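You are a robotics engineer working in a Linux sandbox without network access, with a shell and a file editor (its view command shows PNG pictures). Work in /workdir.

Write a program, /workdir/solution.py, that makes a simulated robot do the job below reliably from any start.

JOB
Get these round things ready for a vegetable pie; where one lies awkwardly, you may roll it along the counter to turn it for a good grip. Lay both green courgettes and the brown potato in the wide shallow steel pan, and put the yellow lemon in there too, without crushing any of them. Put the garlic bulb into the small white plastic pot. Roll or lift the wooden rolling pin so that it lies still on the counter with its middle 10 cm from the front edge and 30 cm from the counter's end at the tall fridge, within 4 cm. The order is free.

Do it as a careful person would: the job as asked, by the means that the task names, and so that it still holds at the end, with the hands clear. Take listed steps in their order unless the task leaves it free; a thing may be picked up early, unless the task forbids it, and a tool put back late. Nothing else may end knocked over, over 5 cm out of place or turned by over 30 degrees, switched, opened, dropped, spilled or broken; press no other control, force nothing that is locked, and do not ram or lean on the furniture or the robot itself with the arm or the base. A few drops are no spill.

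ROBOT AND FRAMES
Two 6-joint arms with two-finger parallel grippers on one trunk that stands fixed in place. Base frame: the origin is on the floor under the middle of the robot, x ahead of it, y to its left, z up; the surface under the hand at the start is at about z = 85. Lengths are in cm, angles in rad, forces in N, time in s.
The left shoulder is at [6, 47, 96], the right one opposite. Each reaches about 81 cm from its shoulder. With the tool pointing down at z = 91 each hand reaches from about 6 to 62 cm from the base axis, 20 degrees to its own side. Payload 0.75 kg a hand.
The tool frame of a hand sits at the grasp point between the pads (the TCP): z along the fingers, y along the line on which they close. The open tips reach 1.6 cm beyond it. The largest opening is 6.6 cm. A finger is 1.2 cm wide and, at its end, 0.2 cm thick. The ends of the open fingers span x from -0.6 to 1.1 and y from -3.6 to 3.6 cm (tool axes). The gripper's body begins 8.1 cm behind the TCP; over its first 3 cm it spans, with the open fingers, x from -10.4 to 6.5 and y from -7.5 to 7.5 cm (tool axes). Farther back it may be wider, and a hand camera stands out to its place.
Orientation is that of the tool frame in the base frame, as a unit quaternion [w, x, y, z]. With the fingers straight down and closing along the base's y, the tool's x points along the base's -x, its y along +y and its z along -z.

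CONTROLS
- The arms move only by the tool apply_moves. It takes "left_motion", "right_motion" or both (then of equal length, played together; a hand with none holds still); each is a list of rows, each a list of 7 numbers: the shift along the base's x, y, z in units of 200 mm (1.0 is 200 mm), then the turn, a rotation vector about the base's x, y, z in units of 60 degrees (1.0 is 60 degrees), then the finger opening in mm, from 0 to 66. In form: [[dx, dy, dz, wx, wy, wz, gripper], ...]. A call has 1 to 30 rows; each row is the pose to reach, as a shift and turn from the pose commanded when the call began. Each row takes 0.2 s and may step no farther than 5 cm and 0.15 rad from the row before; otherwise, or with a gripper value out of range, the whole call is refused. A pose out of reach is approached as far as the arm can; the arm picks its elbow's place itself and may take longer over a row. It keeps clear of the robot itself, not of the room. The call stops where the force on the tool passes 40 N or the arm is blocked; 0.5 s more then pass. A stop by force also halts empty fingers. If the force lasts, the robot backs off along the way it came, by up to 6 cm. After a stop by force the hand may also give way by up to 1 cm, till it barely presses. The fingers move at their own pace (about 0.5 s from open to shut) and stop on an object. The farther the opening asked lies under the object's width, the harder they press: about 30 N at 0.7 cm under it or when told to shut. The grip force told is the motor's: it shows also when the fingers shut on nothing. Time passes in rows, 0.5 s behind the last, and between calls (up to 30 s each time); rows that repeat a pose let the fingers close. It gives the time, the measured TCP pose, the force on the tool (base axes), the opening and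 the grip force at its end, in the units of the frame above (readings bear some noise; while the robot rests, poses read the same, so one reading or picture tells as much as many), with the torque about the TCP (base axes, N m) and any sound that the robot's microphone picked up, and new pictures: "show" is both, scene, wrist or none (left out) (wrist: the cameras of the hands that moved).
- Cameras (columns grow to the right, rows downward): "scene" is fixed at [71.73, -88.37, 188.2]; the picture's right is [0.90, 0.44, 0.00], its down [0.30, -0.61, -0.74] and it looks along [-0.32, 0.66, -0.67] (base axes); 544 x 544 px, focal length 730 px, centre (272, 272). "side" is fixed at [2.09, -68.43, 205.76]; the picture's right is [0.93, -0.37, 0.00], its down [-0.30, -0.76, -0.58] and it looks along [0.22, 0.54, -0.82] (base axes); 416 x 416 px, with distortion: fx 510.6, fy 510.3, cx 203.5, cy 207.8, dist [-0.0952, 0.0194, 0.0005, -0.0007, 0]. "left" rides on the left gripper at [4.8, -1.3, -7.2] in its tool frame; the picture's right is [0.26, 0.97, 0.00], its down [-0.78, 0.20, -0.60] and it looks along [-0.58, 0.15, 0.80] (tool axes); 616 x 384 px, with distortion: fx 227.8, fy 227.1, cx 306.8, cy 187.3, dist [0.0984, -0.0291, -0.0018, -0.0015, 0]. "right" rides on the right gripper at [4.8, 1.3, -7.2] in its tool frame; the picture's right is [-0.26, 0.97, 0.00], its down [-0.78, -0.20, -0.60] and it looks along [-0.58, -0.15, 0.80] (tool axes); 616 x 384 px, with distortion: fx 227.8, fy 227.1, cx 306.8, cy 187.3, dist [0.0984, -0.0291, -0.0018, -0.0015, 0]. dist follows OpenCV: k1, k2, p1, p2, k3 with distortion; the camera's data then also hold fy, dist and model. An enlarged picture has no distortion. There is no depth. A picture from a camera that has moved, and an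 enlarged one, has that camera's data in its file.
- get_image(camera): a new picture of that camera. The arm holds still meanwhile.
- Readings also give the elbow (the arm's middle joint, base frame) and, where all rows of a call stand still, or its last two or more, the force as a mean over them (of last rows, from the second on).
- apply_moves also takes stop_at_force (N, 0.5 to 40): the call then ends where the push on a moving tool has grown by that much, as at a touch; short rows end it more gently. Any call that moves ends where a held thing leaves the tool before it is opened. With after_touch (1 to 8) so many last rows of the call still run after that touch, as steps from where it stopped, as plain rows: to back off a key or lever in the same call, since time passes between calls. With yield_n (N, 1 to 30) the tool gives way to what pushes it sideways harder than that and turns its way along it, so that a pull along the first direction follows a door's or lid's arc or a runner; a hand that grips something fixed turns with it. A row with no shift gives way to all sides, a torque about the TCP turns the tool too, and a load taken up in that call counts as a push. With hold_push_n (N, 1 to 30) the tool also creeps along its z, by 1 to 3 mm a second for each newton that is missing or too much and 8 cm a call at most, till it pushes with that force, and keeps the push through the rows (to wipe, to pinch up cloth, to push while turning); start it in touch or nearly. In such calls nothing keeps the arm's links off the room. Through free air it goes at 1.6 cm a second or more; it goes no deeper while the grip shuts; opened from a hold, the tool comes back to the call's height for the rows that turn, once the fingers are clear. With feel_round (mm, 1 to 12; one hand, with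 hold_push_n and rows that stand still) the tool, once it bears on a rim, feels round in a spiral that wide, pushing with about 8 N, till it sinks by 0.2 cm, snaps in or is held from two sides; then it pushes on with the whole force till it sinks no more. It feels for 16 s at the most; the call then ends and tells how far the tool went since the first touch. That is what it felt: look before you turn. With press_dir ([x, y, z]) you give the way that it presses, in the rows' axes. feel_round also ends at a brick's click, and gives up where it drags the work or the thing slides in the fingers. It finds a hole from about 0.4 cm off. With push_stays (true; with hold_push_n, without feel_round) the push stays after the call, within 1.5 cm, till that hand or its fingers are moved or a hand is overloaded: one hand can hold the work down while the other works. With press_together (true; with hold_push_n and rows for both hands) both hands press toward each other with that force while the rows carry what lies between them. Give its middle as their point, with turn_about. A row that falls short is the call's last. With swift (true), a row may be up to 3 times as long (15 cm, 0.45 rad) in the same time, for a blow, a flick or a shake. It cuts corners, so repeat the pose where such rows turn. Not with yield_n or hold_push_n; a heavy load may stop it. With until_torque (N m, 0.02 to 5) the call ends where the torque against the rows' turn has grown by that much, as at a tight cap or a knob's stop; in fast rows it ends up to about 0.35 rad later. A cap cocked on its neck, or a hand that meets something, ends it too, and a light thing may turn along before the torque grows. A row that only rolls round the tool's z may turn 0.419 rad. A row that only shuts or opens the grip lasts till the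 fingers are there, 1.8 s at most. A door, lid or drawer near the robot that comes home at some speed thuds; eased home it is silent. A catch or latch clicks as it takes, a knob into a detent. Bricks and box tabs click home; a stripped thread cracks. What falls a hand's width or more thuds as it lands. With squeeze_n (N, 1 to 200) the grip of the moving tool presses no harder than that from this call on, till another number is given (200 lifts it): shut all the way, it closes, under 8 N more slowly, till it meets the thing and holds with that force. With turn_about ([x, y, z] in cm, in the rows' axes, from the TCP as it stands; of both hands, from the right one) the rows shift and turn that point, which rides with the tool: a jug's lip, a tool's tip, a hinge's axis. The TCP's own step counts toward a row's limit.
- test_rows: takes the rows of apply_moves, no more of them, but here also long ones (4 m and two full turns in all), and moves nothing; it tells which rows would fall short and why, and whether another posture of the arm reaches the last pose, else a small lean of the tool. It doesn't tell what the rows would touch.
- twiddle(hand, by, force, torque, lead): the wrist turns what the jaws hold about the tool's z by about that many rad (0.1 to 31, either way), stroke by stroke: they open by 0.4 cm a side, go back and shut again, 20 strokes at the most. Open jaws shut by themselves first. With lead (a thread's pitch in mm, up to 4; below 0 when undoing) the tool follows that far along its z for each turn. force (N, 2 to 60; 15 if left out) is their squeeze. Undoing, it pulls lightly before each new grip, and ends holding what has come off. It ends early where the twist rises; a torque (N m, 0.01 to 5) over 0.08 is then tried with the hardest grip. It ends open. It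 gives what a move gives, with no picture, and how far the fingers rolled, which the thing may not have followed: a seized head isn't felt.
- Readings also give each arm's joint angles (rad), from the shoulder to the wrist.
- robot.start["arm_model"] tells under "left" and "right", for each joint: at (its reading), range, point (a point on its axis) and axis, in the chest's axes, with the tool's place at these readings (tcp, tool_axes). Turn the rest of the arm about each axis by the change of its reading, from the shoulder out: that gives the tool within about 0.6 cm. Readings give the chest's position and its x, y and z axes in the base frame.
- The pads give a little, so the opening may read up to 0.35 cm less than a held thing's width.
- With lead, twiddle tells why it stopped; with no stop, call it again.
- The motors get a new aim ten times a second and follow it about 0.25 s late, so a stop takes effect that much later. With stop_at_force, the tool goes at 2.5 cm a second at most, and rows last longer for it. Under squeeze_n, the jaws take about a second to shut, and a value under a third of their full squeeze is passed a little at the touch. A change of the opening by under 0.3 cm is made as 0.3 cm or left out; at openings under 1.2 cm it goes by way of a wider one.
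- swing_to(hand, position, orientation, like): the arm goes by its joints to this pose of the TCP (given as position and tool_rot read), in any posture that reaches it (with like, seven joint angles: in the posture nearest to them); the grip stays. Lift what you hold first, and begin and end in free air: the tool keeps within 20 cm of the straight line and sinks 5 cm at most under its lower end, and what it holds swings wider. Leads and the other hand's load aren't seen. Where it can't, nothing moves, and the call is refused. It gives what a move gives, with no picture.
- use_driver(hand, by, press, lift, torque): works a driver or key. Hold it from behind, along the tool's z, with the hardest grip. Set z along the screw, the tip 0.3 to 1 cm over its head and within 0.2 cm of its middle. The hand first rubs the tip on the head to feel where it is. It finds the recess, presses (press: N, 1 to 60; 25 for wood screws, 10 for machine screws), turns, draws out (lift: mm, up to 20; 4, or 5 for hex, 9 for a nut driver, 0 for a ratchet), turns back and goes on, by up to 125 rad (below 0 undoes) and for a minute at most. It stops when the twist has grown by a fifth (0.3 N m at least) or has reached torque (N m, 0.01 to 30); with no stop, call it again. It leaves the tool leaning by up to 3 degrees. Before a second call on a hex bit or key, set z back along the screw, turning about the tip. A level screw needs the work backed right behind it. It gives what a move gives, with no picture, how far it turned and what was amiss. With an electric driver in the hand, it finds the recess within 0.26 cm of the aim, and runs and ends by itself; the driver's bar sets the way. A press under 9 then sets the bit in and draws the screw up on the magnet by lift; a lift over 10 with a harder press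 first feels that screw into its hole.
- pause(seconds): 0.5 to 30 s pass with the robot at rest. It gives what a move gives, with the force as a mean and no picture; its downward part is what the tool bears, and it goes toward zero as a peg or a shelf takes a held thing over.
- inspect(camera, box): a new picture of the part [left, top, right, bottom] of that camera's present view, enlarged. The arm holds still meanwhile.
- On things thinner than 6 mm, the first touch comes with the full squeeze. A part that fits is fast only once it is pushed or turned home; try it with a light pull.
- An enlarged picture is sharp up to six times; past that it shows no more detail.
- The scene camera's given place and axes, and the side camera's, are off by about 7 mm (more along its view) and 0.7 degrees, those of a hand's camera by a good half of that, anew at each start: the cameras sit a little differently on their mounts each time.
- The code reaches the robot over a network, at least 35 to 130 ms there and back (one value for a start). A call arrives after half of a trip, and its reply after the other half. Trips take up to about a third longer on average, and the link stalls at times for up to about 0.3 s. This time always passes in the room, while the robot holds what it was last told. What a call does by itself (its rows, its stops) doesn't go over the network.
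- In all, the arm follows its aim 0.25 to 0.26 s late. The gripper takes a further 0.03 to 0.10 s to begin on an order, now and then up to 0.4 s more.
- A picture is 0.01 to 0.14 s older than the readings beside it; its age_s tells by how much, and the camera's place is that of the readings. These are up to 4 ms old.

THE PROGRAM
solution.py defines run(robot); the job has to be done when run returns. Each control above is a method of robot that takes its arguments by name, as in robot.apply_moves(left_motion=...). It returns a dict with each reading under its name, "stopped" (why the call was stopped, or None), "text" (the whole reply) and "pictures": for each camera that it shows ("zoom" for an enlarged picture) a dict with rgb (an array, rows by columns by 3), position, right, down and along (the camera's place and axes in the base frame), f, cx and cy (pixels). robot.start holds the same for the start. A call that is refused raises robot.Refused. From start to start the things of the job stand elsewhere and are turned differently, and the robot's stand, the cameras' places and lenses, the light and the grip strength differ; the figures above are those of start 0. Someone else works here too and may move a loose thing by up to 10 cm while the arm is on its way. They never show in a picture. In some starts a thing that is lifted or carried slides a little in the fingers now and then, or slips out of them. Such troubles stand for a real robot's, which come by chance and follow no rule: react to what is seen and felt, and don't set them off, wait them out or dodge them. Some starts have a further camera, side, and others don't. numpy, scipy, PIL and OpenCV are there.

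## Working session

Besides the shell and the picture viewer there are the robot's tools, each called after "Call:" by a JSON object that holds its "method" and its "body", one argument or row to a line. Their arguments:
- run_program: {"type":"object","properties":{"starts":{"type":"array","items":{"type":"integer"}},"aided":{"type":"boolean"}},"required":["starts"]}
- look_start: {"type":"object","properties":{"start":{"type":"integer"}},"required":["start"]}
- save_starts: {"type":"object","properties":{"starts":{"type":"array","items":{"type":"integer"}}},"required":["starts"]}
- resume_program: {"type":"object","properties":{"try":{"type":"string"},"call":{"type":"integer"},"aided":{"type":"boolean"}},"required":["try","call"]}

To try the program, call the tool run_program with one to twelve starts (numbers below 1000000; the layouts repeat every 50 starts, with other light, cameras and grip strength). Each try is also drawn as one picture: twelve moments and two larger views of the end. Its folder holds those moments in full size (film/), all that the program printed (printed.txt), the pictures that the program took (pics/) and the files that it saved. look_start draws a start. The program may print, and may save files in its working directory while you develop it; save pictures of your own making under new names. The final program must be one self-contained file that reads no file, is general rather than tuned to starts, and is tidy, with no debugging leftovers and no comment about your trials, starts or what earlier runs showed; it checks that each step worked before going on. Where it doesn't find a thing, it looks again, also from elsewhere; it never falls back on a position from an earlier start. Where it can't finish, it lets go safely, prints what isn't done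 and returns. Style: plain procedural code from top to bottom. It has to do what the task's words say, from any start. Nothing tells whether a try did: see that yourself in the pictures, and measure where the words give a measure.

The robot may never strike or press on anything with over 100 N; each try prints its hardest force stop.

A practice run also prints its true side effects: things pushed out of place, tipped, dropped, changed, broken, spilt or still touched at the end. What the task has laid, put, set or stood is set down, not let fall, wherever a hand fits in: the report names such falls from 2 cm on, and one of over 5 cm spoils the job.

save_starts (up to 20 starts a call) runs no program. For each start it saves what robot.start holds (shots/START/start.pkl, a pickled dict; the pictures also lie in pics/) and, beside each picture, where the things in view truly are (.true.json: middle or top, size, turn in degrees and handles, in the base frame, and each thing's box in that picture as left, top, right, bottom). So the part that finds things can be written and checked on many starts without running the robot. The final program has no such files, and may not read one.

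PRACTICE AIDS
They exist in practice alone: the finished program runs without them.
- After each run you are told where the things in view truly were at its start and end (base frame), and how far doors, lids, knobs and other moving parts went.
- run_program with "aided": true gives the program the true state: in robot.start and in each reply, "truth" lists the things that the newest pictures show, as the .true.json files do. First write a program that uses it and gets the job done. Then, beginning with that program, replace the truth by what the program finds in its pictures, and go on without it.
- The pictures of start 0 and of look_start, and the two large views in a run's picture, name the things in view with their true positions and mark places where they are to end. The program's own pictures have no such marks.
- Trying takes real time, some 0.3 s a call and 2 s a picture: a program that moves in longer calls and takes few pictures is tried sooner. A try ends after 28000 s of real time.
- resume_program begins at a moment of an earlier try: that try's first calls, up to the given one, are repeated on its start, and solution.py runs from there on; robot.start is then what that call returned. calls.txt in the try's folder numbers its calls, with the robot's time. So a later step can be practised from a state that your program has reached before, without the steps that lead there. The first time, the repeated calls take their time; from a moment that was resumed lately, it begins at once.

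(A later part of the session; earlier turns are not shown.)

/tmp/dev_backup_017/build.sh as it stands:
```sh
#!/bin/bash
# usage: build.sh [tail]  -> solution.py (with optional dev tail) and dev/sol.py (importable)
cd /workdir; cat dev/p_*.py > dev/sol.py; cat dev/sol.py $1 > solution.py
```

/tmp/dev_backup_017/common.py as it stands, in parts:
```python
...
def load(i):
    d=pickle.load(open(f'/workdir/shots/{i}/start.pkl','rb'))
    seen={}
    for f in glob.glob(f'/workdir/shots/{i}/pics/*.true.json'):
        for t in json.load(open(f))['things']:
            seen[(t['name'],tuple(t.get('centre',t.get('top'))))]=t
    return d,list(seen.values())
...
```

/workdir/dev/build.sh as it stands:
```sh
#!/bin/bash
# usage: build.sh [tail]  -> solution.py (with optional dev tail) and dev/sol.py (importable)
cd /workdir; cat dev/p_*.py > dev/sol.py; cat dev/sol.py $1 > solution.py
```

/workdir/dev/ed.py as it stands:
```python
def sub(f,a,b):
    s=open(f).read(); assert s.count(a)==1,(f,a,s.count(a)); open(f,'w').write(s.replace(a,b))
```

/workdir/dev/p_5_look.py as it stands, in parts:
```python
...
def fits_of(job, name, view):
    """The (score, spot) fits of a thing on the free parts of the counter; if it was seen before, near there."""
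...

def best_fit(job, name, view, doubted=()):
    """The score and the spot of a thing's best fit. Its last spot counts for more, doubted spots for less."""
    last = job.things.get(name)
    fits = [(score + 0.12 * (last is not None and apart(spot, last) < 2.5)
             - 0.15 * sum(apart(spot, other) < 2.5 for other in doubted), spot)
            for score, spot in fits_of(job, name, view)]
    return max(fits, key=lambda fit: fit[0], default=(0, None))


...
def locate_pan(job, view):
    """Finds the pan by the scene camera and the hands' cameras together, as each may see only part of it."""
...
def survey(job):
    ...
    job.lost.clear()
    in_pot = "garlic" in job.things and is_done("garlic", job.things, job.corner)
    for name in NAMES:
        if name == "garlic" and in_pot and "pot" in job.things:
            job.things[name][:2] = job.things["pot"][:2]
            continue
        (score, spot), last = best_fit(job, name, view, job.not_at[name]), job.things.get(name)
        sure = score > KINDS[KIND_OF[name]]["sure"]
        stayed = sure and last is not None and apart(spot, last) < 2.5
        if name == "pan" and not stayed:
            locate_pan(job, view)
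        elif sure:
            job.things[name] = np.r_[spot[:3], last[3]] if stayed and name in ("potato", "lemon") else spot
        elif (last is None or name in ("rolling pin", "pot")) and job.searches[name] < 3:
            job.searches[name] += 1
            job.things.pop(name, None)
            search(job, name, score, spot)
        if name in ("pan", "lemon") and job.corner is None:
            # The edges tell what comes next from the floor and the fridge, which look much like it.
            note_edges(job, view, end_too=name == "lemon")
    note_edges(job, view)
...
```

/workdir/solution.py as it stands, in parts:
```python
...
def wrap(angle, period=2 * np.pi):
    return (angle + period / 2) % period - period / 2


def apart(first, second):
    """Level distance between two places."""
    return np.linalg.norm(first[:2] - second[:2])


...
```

```bash
cd /workdir/dev; export OMP_NUM_THREADS=1; python3 - <<'E'
from ed import sub
sub('p_5_look.py','''def best_fit(job, name, view, doubted=()):
    """The score and the spot of a thing's best fit. Its last spot counts for more, doubted spots for less."""
    last = job.things.get(name)
    fits = [(score + 0.12 * (last is not None and apart(spot, last) < 2.5)
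             - 0.15 * sum(apart(spot, other) < 2.5 for other in doubted), spot)
            for score, spot in fits_of(job, name, view)]
''','''def is_last_spot(job, name, spot):
    """Whether a spot is about the one at which a thing was last known; for the pan, also in its turn."""
    last = job.things.get(name)
    return last is not None and apart(spot, last) < 2.5 and (name != "pan" or abs(wrap(spot[3] - last[3], np.pi)) < 0.2)


def best_fit(job, name, view, doubted=()):
    """The score and the spot of a thing's best fit. Its last spot counts for more, doubted spots for less."""
    fits = [(score + 0.12 * is_last_spot(job, name, spot) - 0.15 * sum(apart(spot, other) < 2.5 for other in doubted),
             spot) for score, spot in fits_of(job, name, view)]
''')
sub('p_5_look.py','''        stayed = sure and last is not None and apart(spot, last) < 2.5
        if name == "pan" and not stayed:
            locate_pan(job, view)
        elif sure:
''','''        stayed = sure and is_last_spot(job, name, spot)
        if name == "pan" and not stayed:
            locate_pan(job, view)
        elif name == "pan":
            job.things[name] = spot if score > 0.68 else last
        elif sure:
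''')
E
awk 'length>120' p_*.py; cd /workdir; dev/build.sh dev/tail_log.py; python3 -c "import ast;ast.parse(open('solution.py').read())"
```

```text
(no output)
```

Call:
{"method": "run_program", "body": {
  "starts": [723,773,737,738,739,740,742,743,765,757,758,760]
}}

```text
start 723: the program ran to its end; ended at 331 s after 176 calls; force stops 0; side effects: none; picture: runs/036_start723/film.png
truly, at the start (base frame, cm): courgette middle [38.3, -30.1, 87.1], turned 85.0 degrees; wide steel pan middle [51.3, -1.2, 88.2], turned 175.0 degrees; courgette middle [43.0, 21.0, 87.1], turned 0.0 degrees; unpeeled potato middle [24.1, 39.8, 87.4], turned -146.0 degrees; garlic middle [42.3, 45.6, 87.1], turned 138.0 degrees; deli pot middle [44.7, 30.0, 88.1], turned -103.0 degrees; lemon middle [23.8, -42.7, 87.6], turned 72.0 degrees; rolling pin middle [28.0, -2.0, 87.6], turned -90.0 degrees; cooled counter top top [61.0, -35.0, 85.0], turned -90.0 degrees
truly, at the end (base frame, cm): courgette middle [51.4, -4.5, 87.5], turned -17.0 degrees; wide steel pan middle [51.1, -1.3, 88.2], turned 175.0 degrees; courgette middle [54.8, 2.0, 87.5], turned -35.0 degrees; unpeeled potato middle [40.9, 4.7, 87.8], turned -174.0 degrees; garlic middle [44.3, 30.4, 87.4], turned 54.0 degrees; deli pot middle [44.7, 30.3, 88.1], turned -103.0 degrees; lemon middle [41.0, -6.5, 87.9], turned 143.0 degrees; rolling pin middle [30.2, 29.9, 87.6], turned -89.0 degrees; cooled counter top top [61.0, -35.0, 85.0], turned -90.0 degrees
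truly, parts that move: top cold drawer slides from 0 (shut) to 460 (open) mm: 0 at the start, 0 to 0 on the way, 0 at the end
PAN@30 gar:l lem:r pot:l fir:l OFF@121 sec:l FAIL@121 sec:r rol:l All is in place.

start 773: the program ran to its end; ended at 317 s after 173 calls; force stops 0; side effects: none; picture: runs/036_start773/film.png
truly, at the start (base frame, cm): courgette middle [38.3, -30.1, 87.1], turned 85.0 degrees; wide steel pan middle [51.3, -1.2, 88.2], turned 175.0 degrees; courgette middle [43.0, 21.0, 87.1], turned 0.0 degrees; unpeeled potato middle [24.1, 39.8, 87.4], turned -146.0 degrees; garlic middle [42.3, 45.6, 87.1], turned 138.0 degrees; deli pot middle [44.7, 30.0, 88.1], turned -103.0 degrees; lemon middle [23.8, -42.7, 87.6], turned 72.0 degrees; rolling pin middle [28.0, -2.0, 87.6], turned -90.0 degrees; cooled counter top top [61.0, -35.0, 85.0], turned -90.0 degrees
truly, at the end (base frame, cm): courgette middle [53.7, -5.0, 87.5], turned 27.0 degrees; wide steel pan middle [50.7, -0.7, 88.2], turned 175.0 degrees; courgette middle [52.8, 3.9, 87.1], turned 23.0 degrees; unpeeled potato middle [42.2, 4.7, 87.8], turned 31.0 degrees; garlic middle [44.2, 30.4, 87.4], turned 56.0 degrees; deli pot middle [44.6, 30.2, 88.1], turned -101.0 degrees; lemon middle [41.3, -6.2, 87.9], turned 84.0 degrees; rolling pin middle [29.1, 30.6, 87.5], turned -90.0 degrees; cooled counter top top [61.0, -35.0, 85.0], turned -90.0 degrees
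truly, parts that move: top cold drawer slides from 0 (shut) to 460 (open) mm: 0 at the start, 0 to 0 on the way, 0 at the end
PAN@30 gar:l lem:r pot:l sec:r fir:l rol:l All is in place.

start 737: the program ran to its end; ended at 385 s after 207 calls; force stops 0; side effects: none; picture: runs/036_start737/film.png
truly, at the start (base frame, cm): courgette middle [56.0, -27.9, 87.1], turned -5.0 degrees; wide steel pan middle [60.5, -4.9, 88.2], turned 10.0 degrees; courgette middle [58.1, 25.5, 87.1], turned 170.0 degrees; unpeeled potato middle [31.8, 31.0, 87.4], turned -56.0 degrees; garlic middle [42.4, 29.9, 87.1], turned 20.0 degrees; deli pot middle [54.6, 38.1, 88.1], turned 119.0 degrees; lemon middle [31.9, -39.1, 87.6], turned -80.0 degrees; rolling pin middle [29.0, -5.0, 87.6], turned 95.0 degrees; cooled counter top top [66.0, -40.0, 85.0], turned -90.0 degrees
truly, at the end (base frame, cm): courgette middle [57.3, -3.1, 87.5], turned 32.0 degrees; wide steel pan middle [60.0, -4.8, 88.2], turned 11.0 degrees; courgette middle [62.7, -9.0, 87.5], turned 48.0 degrees; unpeeled potato middle [51.2, -1.0, 87.9], turned -68.0 degrees; garlic middle [53.8, 38.8, 87.4], turned 24.0 degrees; deli pot middle [54.3, 38.3, 88.1], turned 118.0 degrees; lemon middle [51.3, -15.4, 88.0], turned -153.0 degrees; rolling pin middle [35.4, 25.9, 87.5], turned 94.0 degrees; cooled counter top top [66.0, -40.0, 85.0], turned -90.0 degrees
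truly, parts that move: top cold drawer slides from 0 (shut) to 460 (open) mm: 0 at the start, 0 to 0 on the way, 0 at the end
PAN@30 SEARCH potato@35 gar:l lem:r fir:r pot:l sec:l sec:r rol:l All is in place.

start 738: the program ran to its end; ended at 318 s after 174 calls; force stops 0; side effects: none; picture: runs/036_start738/film.png
truly, at the start (base frame, cm): courgette middle [48.8, -26.2, 87.1], turned -156.0 degrees; wide steel pan middle [47.3, 1.8, 88.2], turned 14.0 degrees; courgette middle [43.2, 24.8, 87.1], turned 9.0 degrees; unpeeled potato middle [27.2, 37.3, 87.4], turned -157.0 degrees; garlic middle [37.3, 48.9, 87.1], turned -108.0 degrees; deli pot middle [41.4, 38.1, 88.1], turned -95.0 degrees; lemon middle [23.7, -28.9, 87.6], turned -170.0 degrees; rolling pin middle [23.6, 6.1, 87.6], turned 89.0 degrees; cooled counter top top [61.0, -35.0, 85.0], turned -90.0 degrees; mince portion middle [56.0, -43.0, 88.9], turned -174.0 degrees; mince portion middle [56.0, -53.0, 88.9], turned 67.0 degrees; mince portion middle [56.0, -63.0, 88.9], turned 56.0 degrees; wiping cloth middle [35.2, -75.1, 85.0], its own corners [[21.3, -64.4, 85.1], [24.2, -88.2, 85.1], [48.2, -85.5, 85.1], [45.4, -61.8, 85.1]], 100% lying open; prep board middle [61.0, -53.0, 85.9], turned -88.0 degrees
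truly, at the end (base frame, cm): courgette middle [51.0, -0.9, 87.5], turned -135.0 degrees; wide steel pan middle [47.3, 1.8, 88.2], turned 14.0 degrees; courgette middle [50.0, 6.4, 87.5], turned 44.0 degrees; unpeeled potato middle [39.0, 5.1, 87.8], turned 110.0 degrees; garlic middle [40.4, 38.1, 87.5], turned -36.0 degrees; deli pot middle [41.4, 37.8, 88.1], turned -94.0 degrees; lemon middle [38.6, -3.9, 88.0], turned -165.0 degrees; rolling pin middle [30.1, 29.3, 87.6], turned 70.0 degrees; cooled counter top top [61.0, -35.0, 85.0], turned -90.0 degrees
truly, parts that move: top cold drawer slides from 0 (shut) to 460 (open) mm: 0 at the start, 0 to 0 on the way, 0 at the end; middle counter door turns from 0 (shut) to 105 (open) degrees: 0 at the start, 0 to 0 on the way, 0 at the end
PAN@30 OFF@32 gar:l FAIL@32 gar:l pot:l lem:r sec:l fir:r rol:l All is in place.

start 739: the program ran to its end; ended at 328 s after 177 calls; force stops 0; side effects: none; picture: runs/036_start739/film.png
truly, at the start (base frame, cm): courgette middle [49.4, -27.6, 87.1], turned 175.0 degrees; wide steel pan middle [56.4, -1.7, 88.2], turned 102.0 degrees; courgette middle [48.0, 20.7, 87.1], turned 0.0 degrees; unpeeled potato middle [31.3, 35.4, 87.4], turned -36.0 degrees; garlic middle [44.2, 44.0, 87.1], turned -37.0 degrees; deli pot middle [64.9, 24.3, 88.1], turned 74.0 degrees; lemon middle [35.6, -37.0, 87.6], turned -153.0 degrees; rolling pin middle [34.1, -3.2, 87.6], turned -85.0 degrees; cooled counter top top [66.0, -35.0, 85.0], turned -90.0 degrees
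truly, at the end (base frame, cm): courgette middle [58.2, -10.7, 87.5], turned -168.0 degrees; wide steel pan middle [56.4, -1.7, 88.2], turned 102.0 degrees; courgette middle [57.9, 3.2, 87.5], turned -47.0 degrees; unpeeled potato middle [48.9, 4.0, 87.8], turned 25.0 degrees; garlic middle [65.2, 24.7, 87.7], turned -74.0 degrees; deli pot middle [64.8, 24.7, 88.1], turned 72.0 degrees; lemon middle [50.7, -6.0, 87.9], turned -174.0 degrees; rolling pin middle [34.3, 29.3, 87.5], turned -88.0 degrees; cooled counter top top [66.0, -35.0, 85.0], turned -90.0 degrees
truly, parts that move: top cold drawer slides from 0 (shut) to 460 (open) mm: 0 at the start, 0 to 0 on the way, 0 at the end
PAN@31 SEARCH potato@33 gar:l lem:r pot:l fir:r sec:l rol:l All is in place.

start 740: the program ran to its end; ended at 380 s after 204 calls; force stops 0; side effects: none; picture: runs/036_start740/film.png
truly, at the start (base frame, cm): courgette middle [60.5, -15.2, 87.1], turned -143.0 degrees; wide steel pan middle [54.5, 9.1, 88.2], turned -177.0 degrees; courgette middle [57.9, 36.5, 87.1], turned -112.0 degrees; unpeeled potato middle [29.4, 42.1, 87.4], turned 36.0 degrees; garlic middle [42.8, 47.7, 87.1], turned 89.0 degrees; deli pot middle [60.1, 55.3, 88.1], turned -98.0 degrees; lemon middle [30.0, -16.8, 87.6], turned -64.0 degrees; rolling pin middle [29.6, 12.4, 87.6], turned -84.0 degrees; cooled counter top top [66.0, -35.0, 85.0], turned -90.0 degrees; mince portion middle [61.0, -43.0, 88.9], turned -174.0 degrees; mince portion middle [61.0, -53.0, 88.9], turned 67.0 degrees; wiping cloth middle [40.2, -75.1, 85.0], its own corners [[26.3, -64.4, 85.1], [29.2, -88.2, 85.1], [53.2, -85.5, 85.1], [50.4, -61.8, 85.1]], 100% lying open; mince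 portion middle [61.0, -63.0, 88.9], turned 56.0 degrees
truly, at the end (base frame, cm): courgette middle [59.9, 9.9, 87.5], turned -56.0 degrees; wide steel pan middle [54.5, 9.1, 88.2], turned -177.0 degrees; courgette middle [52.8, 9.1, 87.5], turned 113.0 degrees; unpeeled potato middle [44.9, 12.4, 87.8], turned 15.0 degrees; garlic middle [59.6, 56.1, 87.4], turned 31.0 degrees; deli pot middle [59.9, 55.5, 88.1], turned -99.0 degrees; lemon middle [47.4, 2.7, 88.0], turned -55.0 degrees; rolling pin middle [34.6, 30.7, 87.5], turned -100.0 degrees; cooled counter top top [66.0, -35.0, 85.0], turned -90.0 degrees
truly, parts that move: top cold drawer slides from 0 (shut) to 460 (open) mm: 0 at the start, 0 to 0 on the way, 0 at the end
PAN@30 SEARCH garlic@32 gar:l pot:l sec:l lem:l rol:l fir:r fir:l All is in place.

start 742: the program ran to its end; ended at 375 s after 207 calls; force stops 0; side effects: none; picture: runs/036_start742/film.png
truly, at the start (base frame, cm): courgette middle [48.0, -26.8, 87.1], turned 0.0 degrees; wide steel pan middle [58.7, -3.9, 88.2], turned -154.0 degrees; courgette middle [44.2, 26.4, 87.1], turned 68.0 degrees; unpeeled potato middle [29.7, 34.5, 87.4], turned 46.0 degrees; garlic middle [47.7, 43.1, 87.1], turned 64.0 degrees; deli pot middle [62.5, 39.1, 88.1], turned 39.0 degrees; lemon middle [40.9, -39.7, 87.6], turned -126.0 degrees; rolling pin middle [33.0, -3.8, 87.6], turned -90.0 degrees; cooled counter top top [66.0, -30.0, 85.0], turned -90.0 degrees
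truly, at the end (base frame, cm): courgette middle [62.9, -7.7, 87.1], turned 57.0 degrees; wide steel pan middle [58.7, -3.9, 88.2], turned -154.0 degrees; courgette middle [57.8, -2.3, 87.5], turned -137.0 degrees; unpeeled potato middle [48.6, -2.0, 87.8], turned -51.0 degrees; garlic middle [62.5, 39.9, 87.4], turned 119.0 degrees; deli pot middle [61.9, 40.3, 88.1], turned 30.0 degrees; lemon middle [52.6, -12.6, 87.9], turned -152.0 degrees; rolling pin middle [34.8, 35.5, 87.5], turned -100.0 degrees; cooled counter top top [66.0, -30.0, 85.0], turned -90.0 degrees
truly, parts that move: top cold drawer slides from 0 (shut) to 460 (open) mm: 0 at the start, 0 to 0 on the way, 0 at the end
PAN@30 OFF@31 gar:l FAIL@31 SEARCH garlic@35 gar:l lem:r pot:l rol:l fir:l sec:r fir:r All is in place.

start 743: the program ran to its end; ended at 540 s after 280 calls; force stops 0; side effects: none; picture: runs/036_start743/film.png
truly, at the start (base frame, cm): courgette middle [54.2, -28.7, 87.1], turned 0.0 degrees; wide steel pan middle [64.7, -9.7, 88.2], turned -4.0 degrees; courgette middle [57.4, 11.1, 87.1], turned -174.0 degrees; unpeeled potato middle [34.1, 29.7, 87.4], turned 68.0 degrees; garlic middle [49.8, 21.8, 87.1], turned 120.0 degrees; deli pot middle [68.1, 22.5, 88.1], turned 73.0 degrees; lemon middle [37.0, -54.8, 87.6], turned 155.0 degrees; rolling pin middle [35.4, -13.2, 87.6], turned -101.0 degrees; cooled counter top top [71.0, -40.0, 85.0], turned -90.0 degrees; wiping cloth middle [45.2, -80.1, 85.0], its own corners [[31.3, -69.4, 85.1], [34.2, -93.2, 85.1], [58.2, -90.5, 85.1], [55.4, -66.8, 85.1]], 100% lying open; mince portion middle [66.0, -68.0, 88.9], turned 56.0 degrees; mince portion middle [66.0, -58.0, 88.9],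 turned 67.0 degrees
truly, at the end (base frame, cm): courgette middle [63.0, -9.3, 87.5], turned 39.0 degrees; wide steel pan middle [64.7, -9.7, 88.2], turned -4.0 degrees; courgette middle [68.4, -14.2, 87.1], turned 24.0 degrees; unpeeled potato middle [59.8, -2.2, 87.8], turned 70.0 degrees; garlic middle [68.4, 22.5, 87.4], turned 129.0 degrees; deli pot middle [67.4, 22.6, 88.1], turned 74.0 degrees; lemon middle [54.7, -9.5, 87.9], turned 172.0 degrees; rolling pin middle [40.2, 24.2, 87.6], turned -90.0 degrees; cooled counter top top [71.0, -40.0, 85.0], turned -90.0 degrees
truly, parts that move: top cold drawer slides from 0 (shut) to 460 (open) mm: 0 at the start, 0 to 0 on the way, 0 at the end
PAN@32 SEARCH garlic@36 gar:l lem:r sec:r rol:r rol:l pot:l pot:r fir:l fir:r rol:l All is in place.

start 765: the program ran to its end; ended at 366 s after 202 calls; force stops 0; side effects: none; picture: runs/036_start765/film.png
truly, at the start (base frame, cm): courgette middle [40.3, -27.9, 87.1], turned -93.0 degrees; wide steel pan middle [58.4, 3.4, 88.2], turned 9.0 degrees; courgette middle [54.5, 25.5, 87.1], turned -179.0 degrees; unpeeled potato middle [29.0, 32.8, 87.4], turned 101.0 degrees; garlic middle [44.7, 39.9, 87.1], turned -14.0 degrees; deli pot middle [54.4, 42.3, 88.1], turned 37.0 degrees; lemon middle [30.4, -43.5, 87.6], turned -142.0 degrees; rolling pin middle [33.0, 0.6, 87.6], turned -90.0 degrees; cooled counter top top [66.0, -35.0, 85.0], turned -90.0 degrees
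truly, at the end (base frame, cm): courgette middle [58.2, 0.8, 87.6], turned -7.0 degrees; wide steel pan middle [57.8, 3.1, 88.2], turned 8.0 degrees; courgette middle [60.9, 7.0, 87.5], turned 161.0 degrees; unpeeled potato middle [48.2, 7.6, 87.8], turned 107.0 degrees; garlic middle [54.4, 42.2, 87.4], turned -40.0 degrees; deli pot middle [54.4, 42.0, 88.1], turned 35.0 degrees; lemon middle [51.1, -3.7, 87.9], turned -77.0 degrees; rolling pin middle [35.2, 31.1, 87.5], turned -90.0 degrees; cooled counter top top [66.0, -35.0, 85.0], turned -90.0 degrees
truly, parts that move: top cold drawer slides from 0 (shut) to 460 (open) mm: 0 at the start, 0 to 0 on the way, 0 at the end
PAN@30 gar:l pot:l sec:l lem:r rol:l fir:r fir:l All is in place.

start 757: the program ran to its end; ended at 416 s after 222 calls; force stops 0; side effects: none; picture: runs/036_start757/film.png
truly, at the start (base frame, cm): courgette middle [51.1, -17.2, 87.1], turned -39.0 degrees; wide steel pan middle [60.1, 7.5, 88.2], turned 0.0 degrees; courgette middle [51.3, 36.7, 87.1], turned 3.0 degrees; unpeeled potato middle [34.0, 49.3, 87.4], turned -105.0 degrees; garlic middle [46.1, 50.4, 87.1], turned -4.0 degrees; deli pot middle [55.7, 50.4, 88.1], turned 98.0 degrees; lemon middle [37.5, -20.9, 87.6], turned -99.0 degrees; rolling pin middle [32.4, 16.0, 87.6], turned 81.0 degrees; cooled counter top top [66.0, -40.0, 85.0], turned -90.0 degrees; mince portion middle [61.0, -48.0, 88.9], turned -174.0 degrees; mince portion middle [61.0, -58.0, 88.9], turned 67.0 degrees
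truly, at the end (base frame, cm): courgette middle [58.1, 2.8, 87.1], turned 171.0 degrees; wide steel pan middle [60.0, 7.8, 88.2], turned 0.0 degrees; courgette middle [60.5, 7.6, 87.1], turned -9.0 degrees; unpeeled potato middle [50.8, 13.4, 87.8], turned -166.0 degrees; garlic middle [55.7, 50.7, 87.4], turned -4.0 degrees; deli pot middle [55.8, 50.4, 88.1], turned 97.0 degrees; lemon middle [59.4, 13.0, 87.9], turned 18.0 degrees; rolling pin middle [34.4, 24.6, 87.5], turned 95.0 degrees; cooled counter top top [66.0, -40.0, 85.0], turned -90.0 degrees
truly, parts that move: top cold drawer slides from 0 (shut) to 460 (open) mm: 0 at the start, 0 to 0 on the way, 0 at the end
PAN@30 gar:l pot:l fir:l lem:r lem:l sec:r sec:l rol:l All is in place.

start 758: the program ran to its end; ended at 314 s after 172 calls; force stops 0; side effects: none; picture: runs/036_start758/film.png
truly, at the start (base frame, cm): courgette middle [55.5, -27.3, 87.1], turned -12.0 degrees; wide steel pan middle [56.2, 4.3, 88.2], turned -88.0 degrees; courgette middle [37.5, 25.4, 87.1], turned -178.0 degrees; unpeeled potato middle [34.6, 35.7, 87.4], turned 138.0 degrees; garlic middle [42.3, 39.0, 87.1], turned -162.0 degrees; deli pot middle [59.5, 34.8, 88.1], turned -164.0 degrees; lemon middle [34.8, -27.0, 87.6], turned -14.0 degrees; rolling pin middle [33.0, 1.7, 87.6], turned -90.0 degrees; cooled counter top top [66.0, -45.0, 85.0], turned -90.0 degrees
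truly, at the end (base frame, cm): courgette middle [58.4, -1.1, 87.5], turned 49.0 degrees; wide steel pan middle [56.2, 4.3, 88.2], turned -88.0 degrees; courgette middle [56.1, 12.2, 87.5], turned -178.0 degrees; unpeeled potato middle [52.3, 4.9, 87.8], turned 130.0 degrees; garlic middle [59.9, 35.0, 87.4], turned 141.0 degrees; deli pot middle [59.0, 34.5, 88.1], turned -160.0 degrees; lemon middle [49.2, -2.7, 88.0], turned 1.0 degrees; rolling pin middle [35.8, 20.1, 87.5], turned -91.0 degrees; cooled counter top top [66.0, -45.0, 85.0], turned -90.0 degrees
truly, parts that move: top cold drawer slides from 0 (shut) to 460 (open) mm: 0 at the start, 0 to 0 on the way, 0 at the end
PAN@31 gar:l pot:l lem:r sec:l fir:r rol:l All is in place.

start 760: the program ran to its end; ended at 388 s after 207 calls; force stops 0; side effects: none; picture: runs/036_start760/film.png
truly, at the start (base frame, cm): courgette middle [63.0, -24.1, 87.1], turned -99.0 degrees; wide steel pan middle [64.3, 5.9, 88.2], turned -91.0 degrees; courgette middle [45.4, 22.5, 87.1], turned 86.0 degrees; unpeeled potato middle [33.4, 42.6, 87.4], turned -26.0 degrees; garlic middle [44.4, 43.5, 87.1], turned 171.0 degrees; deli pot middle [56.3, 39.1, 88.1], turned 167.0 degrees; lemon middle [44.7, -36.4, 87.6], turned 145.0 degrees; rolling pin middle [35.0, 6.5, 87.6], turned -96.0 degrees; cooled counter top top [71.0, -45.0, 85.0], turned -90.0 degrees; wiping cloth middle [45.2, -85.1, 85.0], its own corners [[31.3, -74.4, 85.1], [34.2, -98.2, 85.1], [58.2, -95.5, 85.1], [55.3, -71.8, 85.1]], 100% lying open; mince portion middle [66.0, -63.0, 88.9], turned 67.0 degrees; mince portion middle [66.0, -73.0, 88.9], turned 56.0 degrees; mince portion middle [66.0, -53.0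, 88.9], turned -174.0 degrees; prep board middle [71.0, -63.0, 85.9], turned -88.0 degrees; mince portion middle [76.0, -63.0, 88.9], turned -101.0 degrees; mince portion middle [76.0, -53.0, 88.9], turned 175.0 degrees
truly, at the end (base frame, cm): courgette middle [64.2, 5.3, 87.1], turned -15.0 degrees; wide steel pan middle [64.5, 5.8, 88.2], turned -91.0 degrees; courgette middle [67.4, 14.0, 87.1], turned 150.0 degrees; unpeeled potato middle [58.2, 13.3, 87.8], turned 30.0 degrees; garlic middle [56.8, 39.9, 87.4], turned 146.0 degrees; deli pot middle [56.5, 39.7, 88.1], turned 174.0 degrees; lemon middle [59.8, -2.6, 87.9], turned 169.0 degrees; rolling pin middle [40.8, 19.1, 87.5], turned -89.0 degrees; cooled counter top top [71.0, -45.0, 85.0], turned -90.0 degrees
truly, parts that move: top cold drawer slides from 0 (shut) to 460 (open) mm: 0 at the start, 0 to 0 on the way, 0 at the end
PAN@30 gar:l pot:l lem:r fir:l sec:r sec:l rol:l All is in place.
```

```bash
cd /workdir; export OMP_NUM_THREADS=1; python3 - <<'E' | cut -c1-250
import pickle,numpy as np
np.set_printoptions(precision=1,suppress=True)
for run in ('036_start738','036_start742'):
  L=pickle.load(open(f'runs/{run}/log.pkl','rb'))
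  for i in range(28,42):
    for n in L[i].get('notes',[]):
        if n['f']=='best_fit' and n['args'][0]=='garlic': print(run,i,L[i]['call'],n['args'][0],round(n['result'][0],2),n['result'][1])
E
cat dev/p_1_camera.py
```

```text
036_start738 30 apply_moves garlic 0.9 [37.  48.9 87.1 -0. ]
036_start738 31 apply_moves garlic 0.94 [37.3 48.7 87.1  0. ]
036_start738 32 apply_moves garlic 0.47 [37.2 48.9 87.1 -0. ]
036_start738 35 get_image garlic 0.75 [37.  48.9 87.1  0. ]
036_start738 36 apply_moves garlic 0.95 [37.3 48.7 87.1 -0. ]
036_start738 37 apply_moves garlic 0.45 [37.2 48.9 87.1 -0. ]
036_start742 30 apply_moves garlic 0.71 [32.3 27.5 87.1 -0. ]
036_start742 31 apply_moves garlic 0.36 [28.4 29.5 87.1  0. ]
036_start742 33 get_image garlic 0.65 [48.1 43.1 87.1  0. ]
036_start742 34 apply_moves garlic 0.92 [47.2 46.3 87.1  0. ]
036_start742 36 apply_moves garlic 0.95 [47.1 44.2 87.1  0. ]
036_start742 37 apply_moves garlic 0.91 [47.5 43.1 87.1 -0. ]


# ---------------------------------------------------------------- cameras

def project(picture, points):
    """Pixel coordinates of points."""
    axes = np.array([picture["right"], picture["down"], picture["along"]])
    local = (np.asarray(points, float) - picture["position"]) @ axes.T
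    depth = np.maximum(local[..., 2], 0.1)
    x, y = local[..., 0] / depth, local[..., 1] / depth
    if "dist" in picture:
        k1, k2, p1, p2 = picture["dist"][:4]
        r = np.minimum(x * x + y * y, 2.8)
        gain = 1 + k1 * r + k2 * r * r
        x, y = (x * gain + 2 * p1 * x * y + p2 * (r + 2 * x * x),
                y * gain + 2 * p2 * x * y + p1 * (r + 2 * y * y))
    return np.stack([picture["f"] * x + picture["cx"],
                     picture.get("fy", picture["f"]) * y + picture["cy"]], -1)


def sample(image, pixels):
    """Interpolated values of an image at an array of pixel coordinates."""
    flat = pixels.reshape(-1, 2).astype(np.float32) - 0.5
    padded = np.zeros((len(flat) // 1024 + 1, 1024, 2), np.float32)
    padded.reshape(-1, 2)[:len(flat)] = flat
    values = cv2.remap(image, padded, None, cv2.INTER_LINEAR, borderMode=cv2.BORDER_REPLICATE)
    return values.reshape(-1, *image.shape[2:])[:len(flat)].reshape(pixels.shape[:-1] + image.shape[2:])


def adjusted(picture, shift, turn=np.zeros(3)):
    """The picture with its camera shifted and turned."""
    rotation = Rotation.from_rotvec(turn)
    axes = {name: rotation.apply(picture[name]) for name in ("right", "down", "along")}
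    return {**picture, **axes, "position": picture["position"] + shift}


def finger_shape(reading, hand, length, margin=0.0):
    """For both fingers, the corners of their last `length` cm."""
    fingers = []
    for side in (-1, 1):
        corners = []
        for height in (-margin, min(length, 4.8), length):
            taper = np.clip(height, 0, 4.8)
            for x in (-0.3 - 0.19 * taper - margin, 0.8 + 0.21 * taper + 0.5 * max(height - 4.8, 0) + margin):
                for y in (-margin, 0.15 + 0.47 * taper + margin):
                    corners.append([x, side * (reading[hand + "_opening"] / 2 + y), TIP - height])
        fingers.append(reading[hand + "_position"] + tool_rotation(reading, hand).apply(corners))
    return fingers


def painted(picture, solids):
    """Mask of the pixels that convex solids cover."""
    mask = np.zeros(picture["rgb"].shape[:2], np.uint8)
    for corners in solids:
        hull = cv2.convexHull(np.round(project(picture, corners) - 0.5).astype(np.int32))
        cv2.fillConvexPoly(mask, hull, 1)
    return mask


def mount_error(readings, hand):
    """How far a hand's camera sits from its nominal place (tool axes), from the fingertips' outline."""
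    steps = np.linspace(0.1, 0.9, 9)[:, None]
    points, tangents, sides = [], [], []
    for side in (-1, 1):
        corners = np.array([[1.19, 4.28, TIP - 2], [0.77, 3.3, TIP], [-0.24, 3.3, TIP], [-0.58, 3.3, TIP - 2]])
        corners[:, 1] *= side
        for a, b in zip(corners[:-1], corners[1:]):
            points += list(a + steps * (b - a))
            tangents += [0.01 * (b - a)] * len(steps)
            sides += [side] * len(steps)
    points, tangents, sides = np.array(points), np.array(tangents), np.array(sides)
    best = np.zeros(3)
    for span, count, reach in ((1.3, 21, 3.0), (0.15, 7, 1.5), (0.05, 5, 1.2)):
        shifts = best + grid(*[np.linspace(-span, span, count)] * 3)
        contrast = 0
        for reading in readings:
            picture, tcp = reading["pictures"][hand], reading[hand + "_position"]
            to_base = tool_rotation(reading, hand).as_matrix().T
            light = np.log(cv2.GaussianBlur(picture["rgb"].max(2).astype(np.float32), (0, 0), 1) + 10)
            along = project(picture, tcp + (points + tangents) @ to_base) - project(picture, tcp + points @ to_base)
            outward = reach * unit(along)[:, ::-1] * [-1, 1] * sides[:, None]
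            pixels = project(picture, tcp + (points - shifts[:, None]) @ to_base)
            step = sample(light, pixels + outward) - sample(light, pixels - outward)
            contrast = contrast + np.clip(step, -0.2, 0.9).mean(1)
        best = shifts[contrast.argmax()]
    return best


def fingertip_pixel(hand, opened, shut, first, second):
    """Where the shut fingertips show in a scene picture, from what changed as they shut; None if unclear."""
    before, after = (cv2.GaussianBlur(p["rgb"].astype(np.float32), (0, 0), 1.2) for p in (first, second))
    after *= np.median((before + 5) / (after + 5))
    changed = np.clip(np.abs(np.minimum(after, 225) - np.minimum(before, 225)).max(2) / 10, 0, 1) - 0.5

    def covered(length, margin=0.0):
        return painted(second, finger_shape(opened, hand, length, margin) + finger_shape(shut, hand, length, margin))

    inside, around = covered(3.5), covered(2.5, 0.6) & (1 - covered(8))
    left, top, width, height = cv2.boundingRect(inside | around)
    template = (inside / inside.sum() - around / around.sum())[top:top + height, left:left + width]
    _, match, _, place = cv2.minMaxLoc(cv2.matchTemplate(changed, template.astype(np.float32), cv2.TM_CCORR))
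    if match < 0.3:
        return None
    return project(second, fingertips(shut, hand)) + place - (left, top)


def scene_error(sightings):
    """The scene camera's shift and turn that best explain (picture, point, pixel) sightings."""
    def misfit(error):
        misses = [(project(adjusted(picture, error[:3], error[3:]), point) - pixel)
                  * np.linalg.norm(point - picture["position"]) / picture["f"] / 0.4
                  for picture, point, pixel in sightings]
        misses = [miss / (1 + miss @ miss / 6) ** 0.4 for miss in misses]
        return np.concatenate(misses + [error[:3] / 0.6, error[3:] / 0.01])
    error = least_squares(misfit, np.zeros(6), x_scale=[1] * 3 + [0.01] * 3).x
    return error[:3], error[3:]
```

```bash
cd /workdir; dev/build.sh; cp solution.py dev/final_v3.py; wc solution.py; awk 'length>120' solution.py | wc -l; grep -n -i -E 'pickle|open\(|truth|debug|todo|trial|earlier run|print' solution.py; python3 - <<'E'
import ast,re
src=open('solution.py').read(); t=ast.parse(src)
names=[n.name for n in t.body if isinstance(n,ast.FunctionDef)]+[x.id for n in t.body if isinstance(n,ast.Assign) for tg in n.targets for x in ast.walk(tg) if isinstance(x,ast.Name)]
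print('unused:',[n for n in names if len(re.findall(r'\b'+n+r'\b',src))<2])
for f in t.body:
    if isinstance(f,ast.FunctionDef):
        st={x.id for x in ast.walk(f) if isinstance(x,ast.Name) and isinstance(x.ctx,ast.Store)}|{a.arg for a in f.args.args}
        ld={x.id for x in ast.walk(f) if isinstance(x,ast.Name) and isinstance(x.ctx,ast.Load)}
        if st-ld-{'_'}: print(f.name,st-ld-{'_'})
E
```

```text
 1500  9871 76285 solution.py
0
1474:        print("Nothing is done: an arm does not move.")
1491:                print("The", step["hand"], "arm is stuck.")
1499:        print("Not found:", ", ".join(missing))
1500:    print("Not in place: " + ", ".join(undone) if undone else "All is in place.")
unused: ['run']
```

Call:
{"method": "run_program", "body": {
  "starts": [44,45,46,47,48,49]
}}

```text
start 44: the program ran to its end; ended at 324 s after 174 calls; force stops 0; side effects: none; picture: runs/037_start44/film.png
truly, at the start (base frame, cm): courgette middle [35.3, -26.9, 87.1], turned 93.0 degrees; wide steel pan middle [56.9, 2.3, 88.2], turned -88.0 degrees; courgette middle [42.9, 22.7, 87.1], turned -180.0 degrees; unpeeled potato middle [29.8, 40.3, 87.4], turned 142.0 degrees; garlic middle [37.4, 29.4, 87.1], turned -176.0 degrees; deli pot middle [56.8, 34.1, 88.1], turned 179.0 degrees; lemon middle [23.5, -31.6, 87.6], turned -116.0 degrees; rolling pin middle [24.4, 9.7, 87.6], turned -88.0 degrees; cooled counter top top [61.0, -25.0, 85.0], turned -90.0 degrees; burger bun middle [68.7, 55.6, 87.1]; mince portion middle [56.0, -33.0, 88.9], turned -174.0 degrees
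truly, at the end (base frame, cm): courgette middle [55.9, -6.4, 87.5], turned 4.0 degrees; wide steel pan middle [56.9, 2.1, 88.2], turned -88.0 degrees; courgette middle [58.4, 7.3, 87.5], turned 138.0 degrees; unpeeled potato middle [50.4, 6.8, 87.8], turned -170.0 degrees; garlic middle [57.9, 33.7, 87.4], turned -101.0 degrees; deli pot middle [57.0, 34.1, 88.1], turned 179.0 degrees; lemon middle [56.9, -0.4, 87.9], turned -124.0 degrees; rolling pin middle [31.2, 38.9, 87.5], turned -90.0 degrees; cooled counter top top [61.0, -25.0, 85.0], turned -90.0 degrees
All is in place.

start 45: the program ran to its end; ended at 424 s after 228 calls; force stops 0; side effects: none; picture: runs/037_start45/film.png
truly, at the start (base frame, cm): courgette middle [50.4, -13.5, 87.1], turned 16.0 degrees; wide steel pan middle [58.5, 10.8, 88.2], turned 88.0 degrees; courgette middle [49.7, 38.8, 87.1], turned 12.0 degrees; unpeeled potato middle [23.3, 46.1, 87.4], turned -9.0 degrees; garlic middle [40.8, 53.1, 87.1], turned 68.0 degrees; deli pot middle [51.7, 53.3, 88.1], turned -10.0 degrees; lemon middle [24.9, -14.0, 87.6], turned 35.0 degrees; rolling pin middle [24.1, 17.7, 87.6], turned -92.0 degrees; cooled counter top top [61.0, -35.0, 85.0], turned -90.0 degrees; mince portion middle [56.0, -43.0, 88.9], turned -174.0 degrees; mince portion middle [56.0, -53.0, 88.9], turned 67.0 degrees; mince portion middle [56.0, -63.0, 88.9], turned 56.0 degrees; prep board middle [61.0, -53.0, 85.9], turned -88.0 degrees; mince portion middle [66.0, -43.0, 88.9], turned 175.0 degrees; mince portion middle [66.0, -53.0, 88.9], turned -101.0 degrees; wiping cloth middle [35.2, -75.1, 85.0], its own corners [[21.3, -64.4, 85.1], [24.2, -88.2, 85.1], [48.2, -85.5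, 85.1], [45.4, -61.8, 85.1]], 100% lying open
truly, at the end (base frame, cm): courgette middle [58.1, 16.8, 87.5], turned 135.0 degrees; wide steel pan middle [58.5, 10.8, 88.2], turned 88.0 degrees; courgette middle [57.7, 9.6, 87.5], turned -32.0 degrees; unpeeled potato middle [52.9, 4.8, 87.8], turned 8.0 degrees; garlic middle [51.3, 53.8, 87.4], turned 61.0 degrees; deli pot middle [51.5, 53.7, 88.1], turned -12.0 degrees; lemon middle [66.9, 15.0, 88.0], turned 141.0 degrees; rolling pin middle [29.2, 29.8, 87.5], turned -89.0 degrees; cooled counter top top [61.0, -35.0, 85.0], turned -90.0 degrees
truly, parts that move: top cold drawer slides from 0 (shut) to 460 (open) mm: 0 at the start, 0 to 0 on the way, 0 at the end
All is in place.

start 46: the program ran to its end; ended at 346 s after 184 calls; force stops 0; side effects: none; picture: runs/037_start46/film.png
truly, at the start (base frame, cm): courgette middle [42.9, -30.8, 87.1], turned -93.0 degrees; wide steel pan middle [56.1, -0.8, 88.2], turned -100.0 degrees; courgette middle [54.9, 21.2, 87.1], turned 2.0 degrees; unpeeled potato middle [31.2, 31.6, 87.4], turned 79.0 degrees; garlic middle [42.6, 36.7, 87.1], turned -8.0 degrees; deli pot middle [60.7, 31.6, 88.1], turned 41.0 degrees; lemon middle [28.9, -31.6, 87.6], turned -169.0 degrees; rolling pin middle [30.8, -2.5, 87.6], turned 88.0 degrees; cooled counter top top [66.0, -30.0, 85.0], turned -90.0 degrees
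truly, at the end (base frame, cm): courgette middle [53.3, -5.6, 87.5], turned -146.0 degrees; wide steel pan middle [56.1, -0.8, 88.2], turned -100.0 degrees; courgette middle [57.2, 6.4, 87.1], turned -7.0 degrees; unpeeled potato middle [50.7, 0.6, 87.8], turned 145.0 degrees; garlic middle [61.0, 32.1, 87.4], turned -72.0 degrees; deli pot middle [60.4, 32.0, 88.1], turned 40.0 degrees; lemon middle [58.0, -11.0, 87.9], turned -101.0 degrees; rolling pin middle [35.2, 34.7, 87.6], turned 94.0 degrees; cooled counter top top [66.0, -30.0, 85.0], turned -90.0 degrees
truly, parts that move: top cold drawer slides from 0 (shut) to 460 (open) mm: 0 at the start, 0 to 0 on the way, 0 at the end; middle counter door turns from 0 (shut) to 105 (open) degrees: 0 at the start, 0 to 0 on the way, 0 at the end
All is in place.

start 47: the program ran to its end; ended at 335 s after 181 calls; force stops 0; side effects: none; picture: runs/037_start47/film.png
truly, at the start (base frame, cm): courgette middle [53.0, -25.3, 87.1], turned 0.0 degrees; wide steel pan middle [58.3, -3.5, 88.2], turned 101.0 degrees; courgette middle [62.5, 22.5, 87.1], turned -179.0 degrees; unpeeled potato middle [36.4, 36.9, 87.4], turned 168.0 degrees; garlic middle [44.8, 41.7, 87.1], turned 100.0 degrees; deli pot middle [65.0, 32.8, 88.1], turned -158.0 degrees; lemon middle [48.6, -33.5, 87.6], turned -56.0 degrees; rolling pin middle [34.7, -3.4, 87.6], turned 83.0 degrees; cooled counter top top [71.0, -35.0, 85.0], turned -90.0 degrees; wiping cloth middle [45.2, -75.1, 85.0], its own corners [[31.3, -64.4, 85.1], [34.2, -88.2, 85.1], [58.2, -85.5, 85.1], [55.4, -61.8, 85.1]], 100% lying open; mince portion middle [66.0, -63.0, 88.9], turned 56.0 degrees; mince portion middle [66.0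, -53.0, 88.9], turned 67.0 degrees; mince portion middle [66.0, -43.0, 88.9], turned -174.0 degrees; prep board middle [71.0, -53.0, 85.9], turned -88.0 degrees
truly, at the end (base frame, cm): courgette middle [60.3, -13.7, 87.1], turned 13.0 degrees; wide steel pan middle [58.3, -3.5, 88.2], turned 101.0 degrees; courgette middle [60.5, 1.0, 87.5], turned 131.0 degrees; unpeeled potato middle [50.6, 3.0, 87.8], turned -164.0 degrees; garlic middle [65.0, 32.5, 87.4], turned 34.0 degrees; deli pot middle [64.5, 32.3, 88.1], turned -154.0 degrees; lemon middle [51.7, -3.7, 87.9], turned 39.0 degrees; rolling pin middle [39.8, 29.7, 87.6], turned 80.0 degrees; cooled counter top top [71.0, -35.0, 85.0], turned -90.0 degrees
truly, parts that move: top cold drawer slides from 0 (shut) to 460 (open) mm: 0 at the start, 0 to 0 on the way, 0 at the end
All is in place.

start 48: the program ran to its end; ended at 406 s after 218 calls; force stops 0; side effects: none; picture: runs/037_start48/film.png
truly, at the start (base frame, cm): courgette middle [46.0, -15.7, 87.1], turned 133.0 degrees; wide steel pan middle [54.8, 11.9, 88.2], turned 3.0 degrees; courgette middle [47.4, 36.0, 87.1], turned -6.0 degrees; unpeeled potato middle [29.6, 38.5, 87.4], turned -114.0 degrees; garlic middle [41.2, 49.1, 87.1], turned 124.0 degrees; deli pot middle [53.6, 52.9, 88.1], turned 169.0 degrees; lemon middle [29.6, -18.6, 87.6], turned -11.0 degrees; rolling pin middle [33.0, 12.2, 87.6], turned -90.0 degrees; cooled counter top top [66.0, -35.0, 85.0], turned -90.0 degrees; mince portion middle [61.0, -43.0, 88.9], turned -174.0 degrees; mince portion middle [61.0, -53.0, 88.9], turned 67.0 degrees; wiping cloth middle [40.2, -75.1, 85.0], its own corners [[26.3, -64.4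, 85.1], [29.2, -88.2, 85.1], [53.2, -85.5, 85.1], [50.4, -61.8, 85.1]], 100% lying open; mince portion middle [61.0, -63.0, 88.9], turned 56.0 degrees
truly, at the end (base frame, cm): courgette middle [60.6, 12.5, 87.1], turned -68.0 degrees; wide steel pan middle [54.8, 11.9, 88.2], turned 3.0 degrees; courgette middle [52.9, 11.6, 87.5], turned -68.0 degrees; unpeeled potato middle [44.8, 15.3, 87.8], turned -164.0 degrees; garlic middle [53.3, 52.8, 87.5], turned 69.0 degrees; deli pot middle [53.5, 52.6, 88.1], turned 169.0 degrees; lemon middle [46.6, 6.2, 88.0], turned -33.0 degrees; rolling pin middle [35.4, 30.2, 87.6], turned -98.0 degrees; cooled counter top top [66.0, -35.0, 85.0], turned -90.0 degrees
truly, parts that move: top cold drawer slides from 0 (shut) to 460 (open) mm: 0 at the start, 0 to 0 on the way, 0 at the end
All is in place.

start 49: the program ran to its end; ended at 336 s after 176 calls; force stops 0; side effects: none; picture: runs/037_start49/film.png
truly, at the start (base frame, cm): courgette middle [58.5, -29.0, 87.1], turned 64.0 degrees; wide steel pan middle [56.8, 3.5, 88.2], turned -176.0 degrees; courgette middle [48.7, 25.0, 87.1], turned 0.0 degrees; unpeeled potato middle [38.6, 31.5, 87.4], turned 3.0 degrees; garlic middle [36.5, 37.9, 87.1], turned -63.0 degrees; deli pot middle [57.5, 40.3, 88.1], turned -122.0 degrees; lemon middle [38.0, -33.3, 87.6], turned 147.0 degrees; rolling pin middle [33.7, 2.0, 87.6], turned -90.0 degrees; cooled counter top top [71.0, -40.0, 85.0], turned -90.0 degrees; wiping cloth middle [45.2, -80.1, 85.0], its own corners [[31.3, -69.4, 85.1], [34.2, -93.2, 85.1], [58.2, -90.5, 85.1], [55.3, -66.8, 85.1]], 100% lying open; mince portion middle [66.0, -68.0, 88.9], turned 56.0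 degrees; mince portion middle [66.0, -58.0, 88.9], turned 67.0 degrees; mince portion middle [66.0, -48.0, 88.9], turned -174.0 degrees; prep board middle [71.0, -58.0, 85.9], turned -88.0 degrees; mince portion middle [76.0, -58.0, 88.9], turned -101.0 degrees
truly, at the end (base frame, cm): courgette middle [58.2, -0.4, 87.5], turned 46.0 degrees; wide steel pan middle [56.8, 3.5, 88.2], turned -176.0 degrees; courgette middle [57.3, 8.2, 87.1], turned -145.0 degrees; unpeeled potato middle [49.8, 8.9, 87.8], turned -77.0 degrees; garlic middle [57.2, 40.0, 87.4], turned 5.0 degrees; deli pot middle [57.4, 40.1, 88.1], turned -121.0 degrees; lemon middle [47.9, -1.6, 87.9], turned 180.0 degrees; rolling pin middle [39.8, 25.5, 87.6], turned -114.0 degrees; cooled counter top top [71.0, -40.0, 85.0], turned -90.0 degrees
truly, parts that move: top cold drawer slides from 0 (shut) to 460 (open) mm: 0 at the start, 0 to 0 on the way, 0 at the end; middle counter door turns from 0 (shut) to 105 (open) degrees: 0 at the start, 0 to 0 on the way, 0 at the end
All is in place.
```

```bash
cd /workdir; cmp solution.py dev/final_v3.py && echo same; ls runs | tail -8; ls runs shots | grep -E '(^|start)(1003|1112|1225|1331|1443|1547)$'
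```

```text
same
036_start765
036_start773
037_start44
037_start45
037_start46
037_start47
037_start48
037_start49
```

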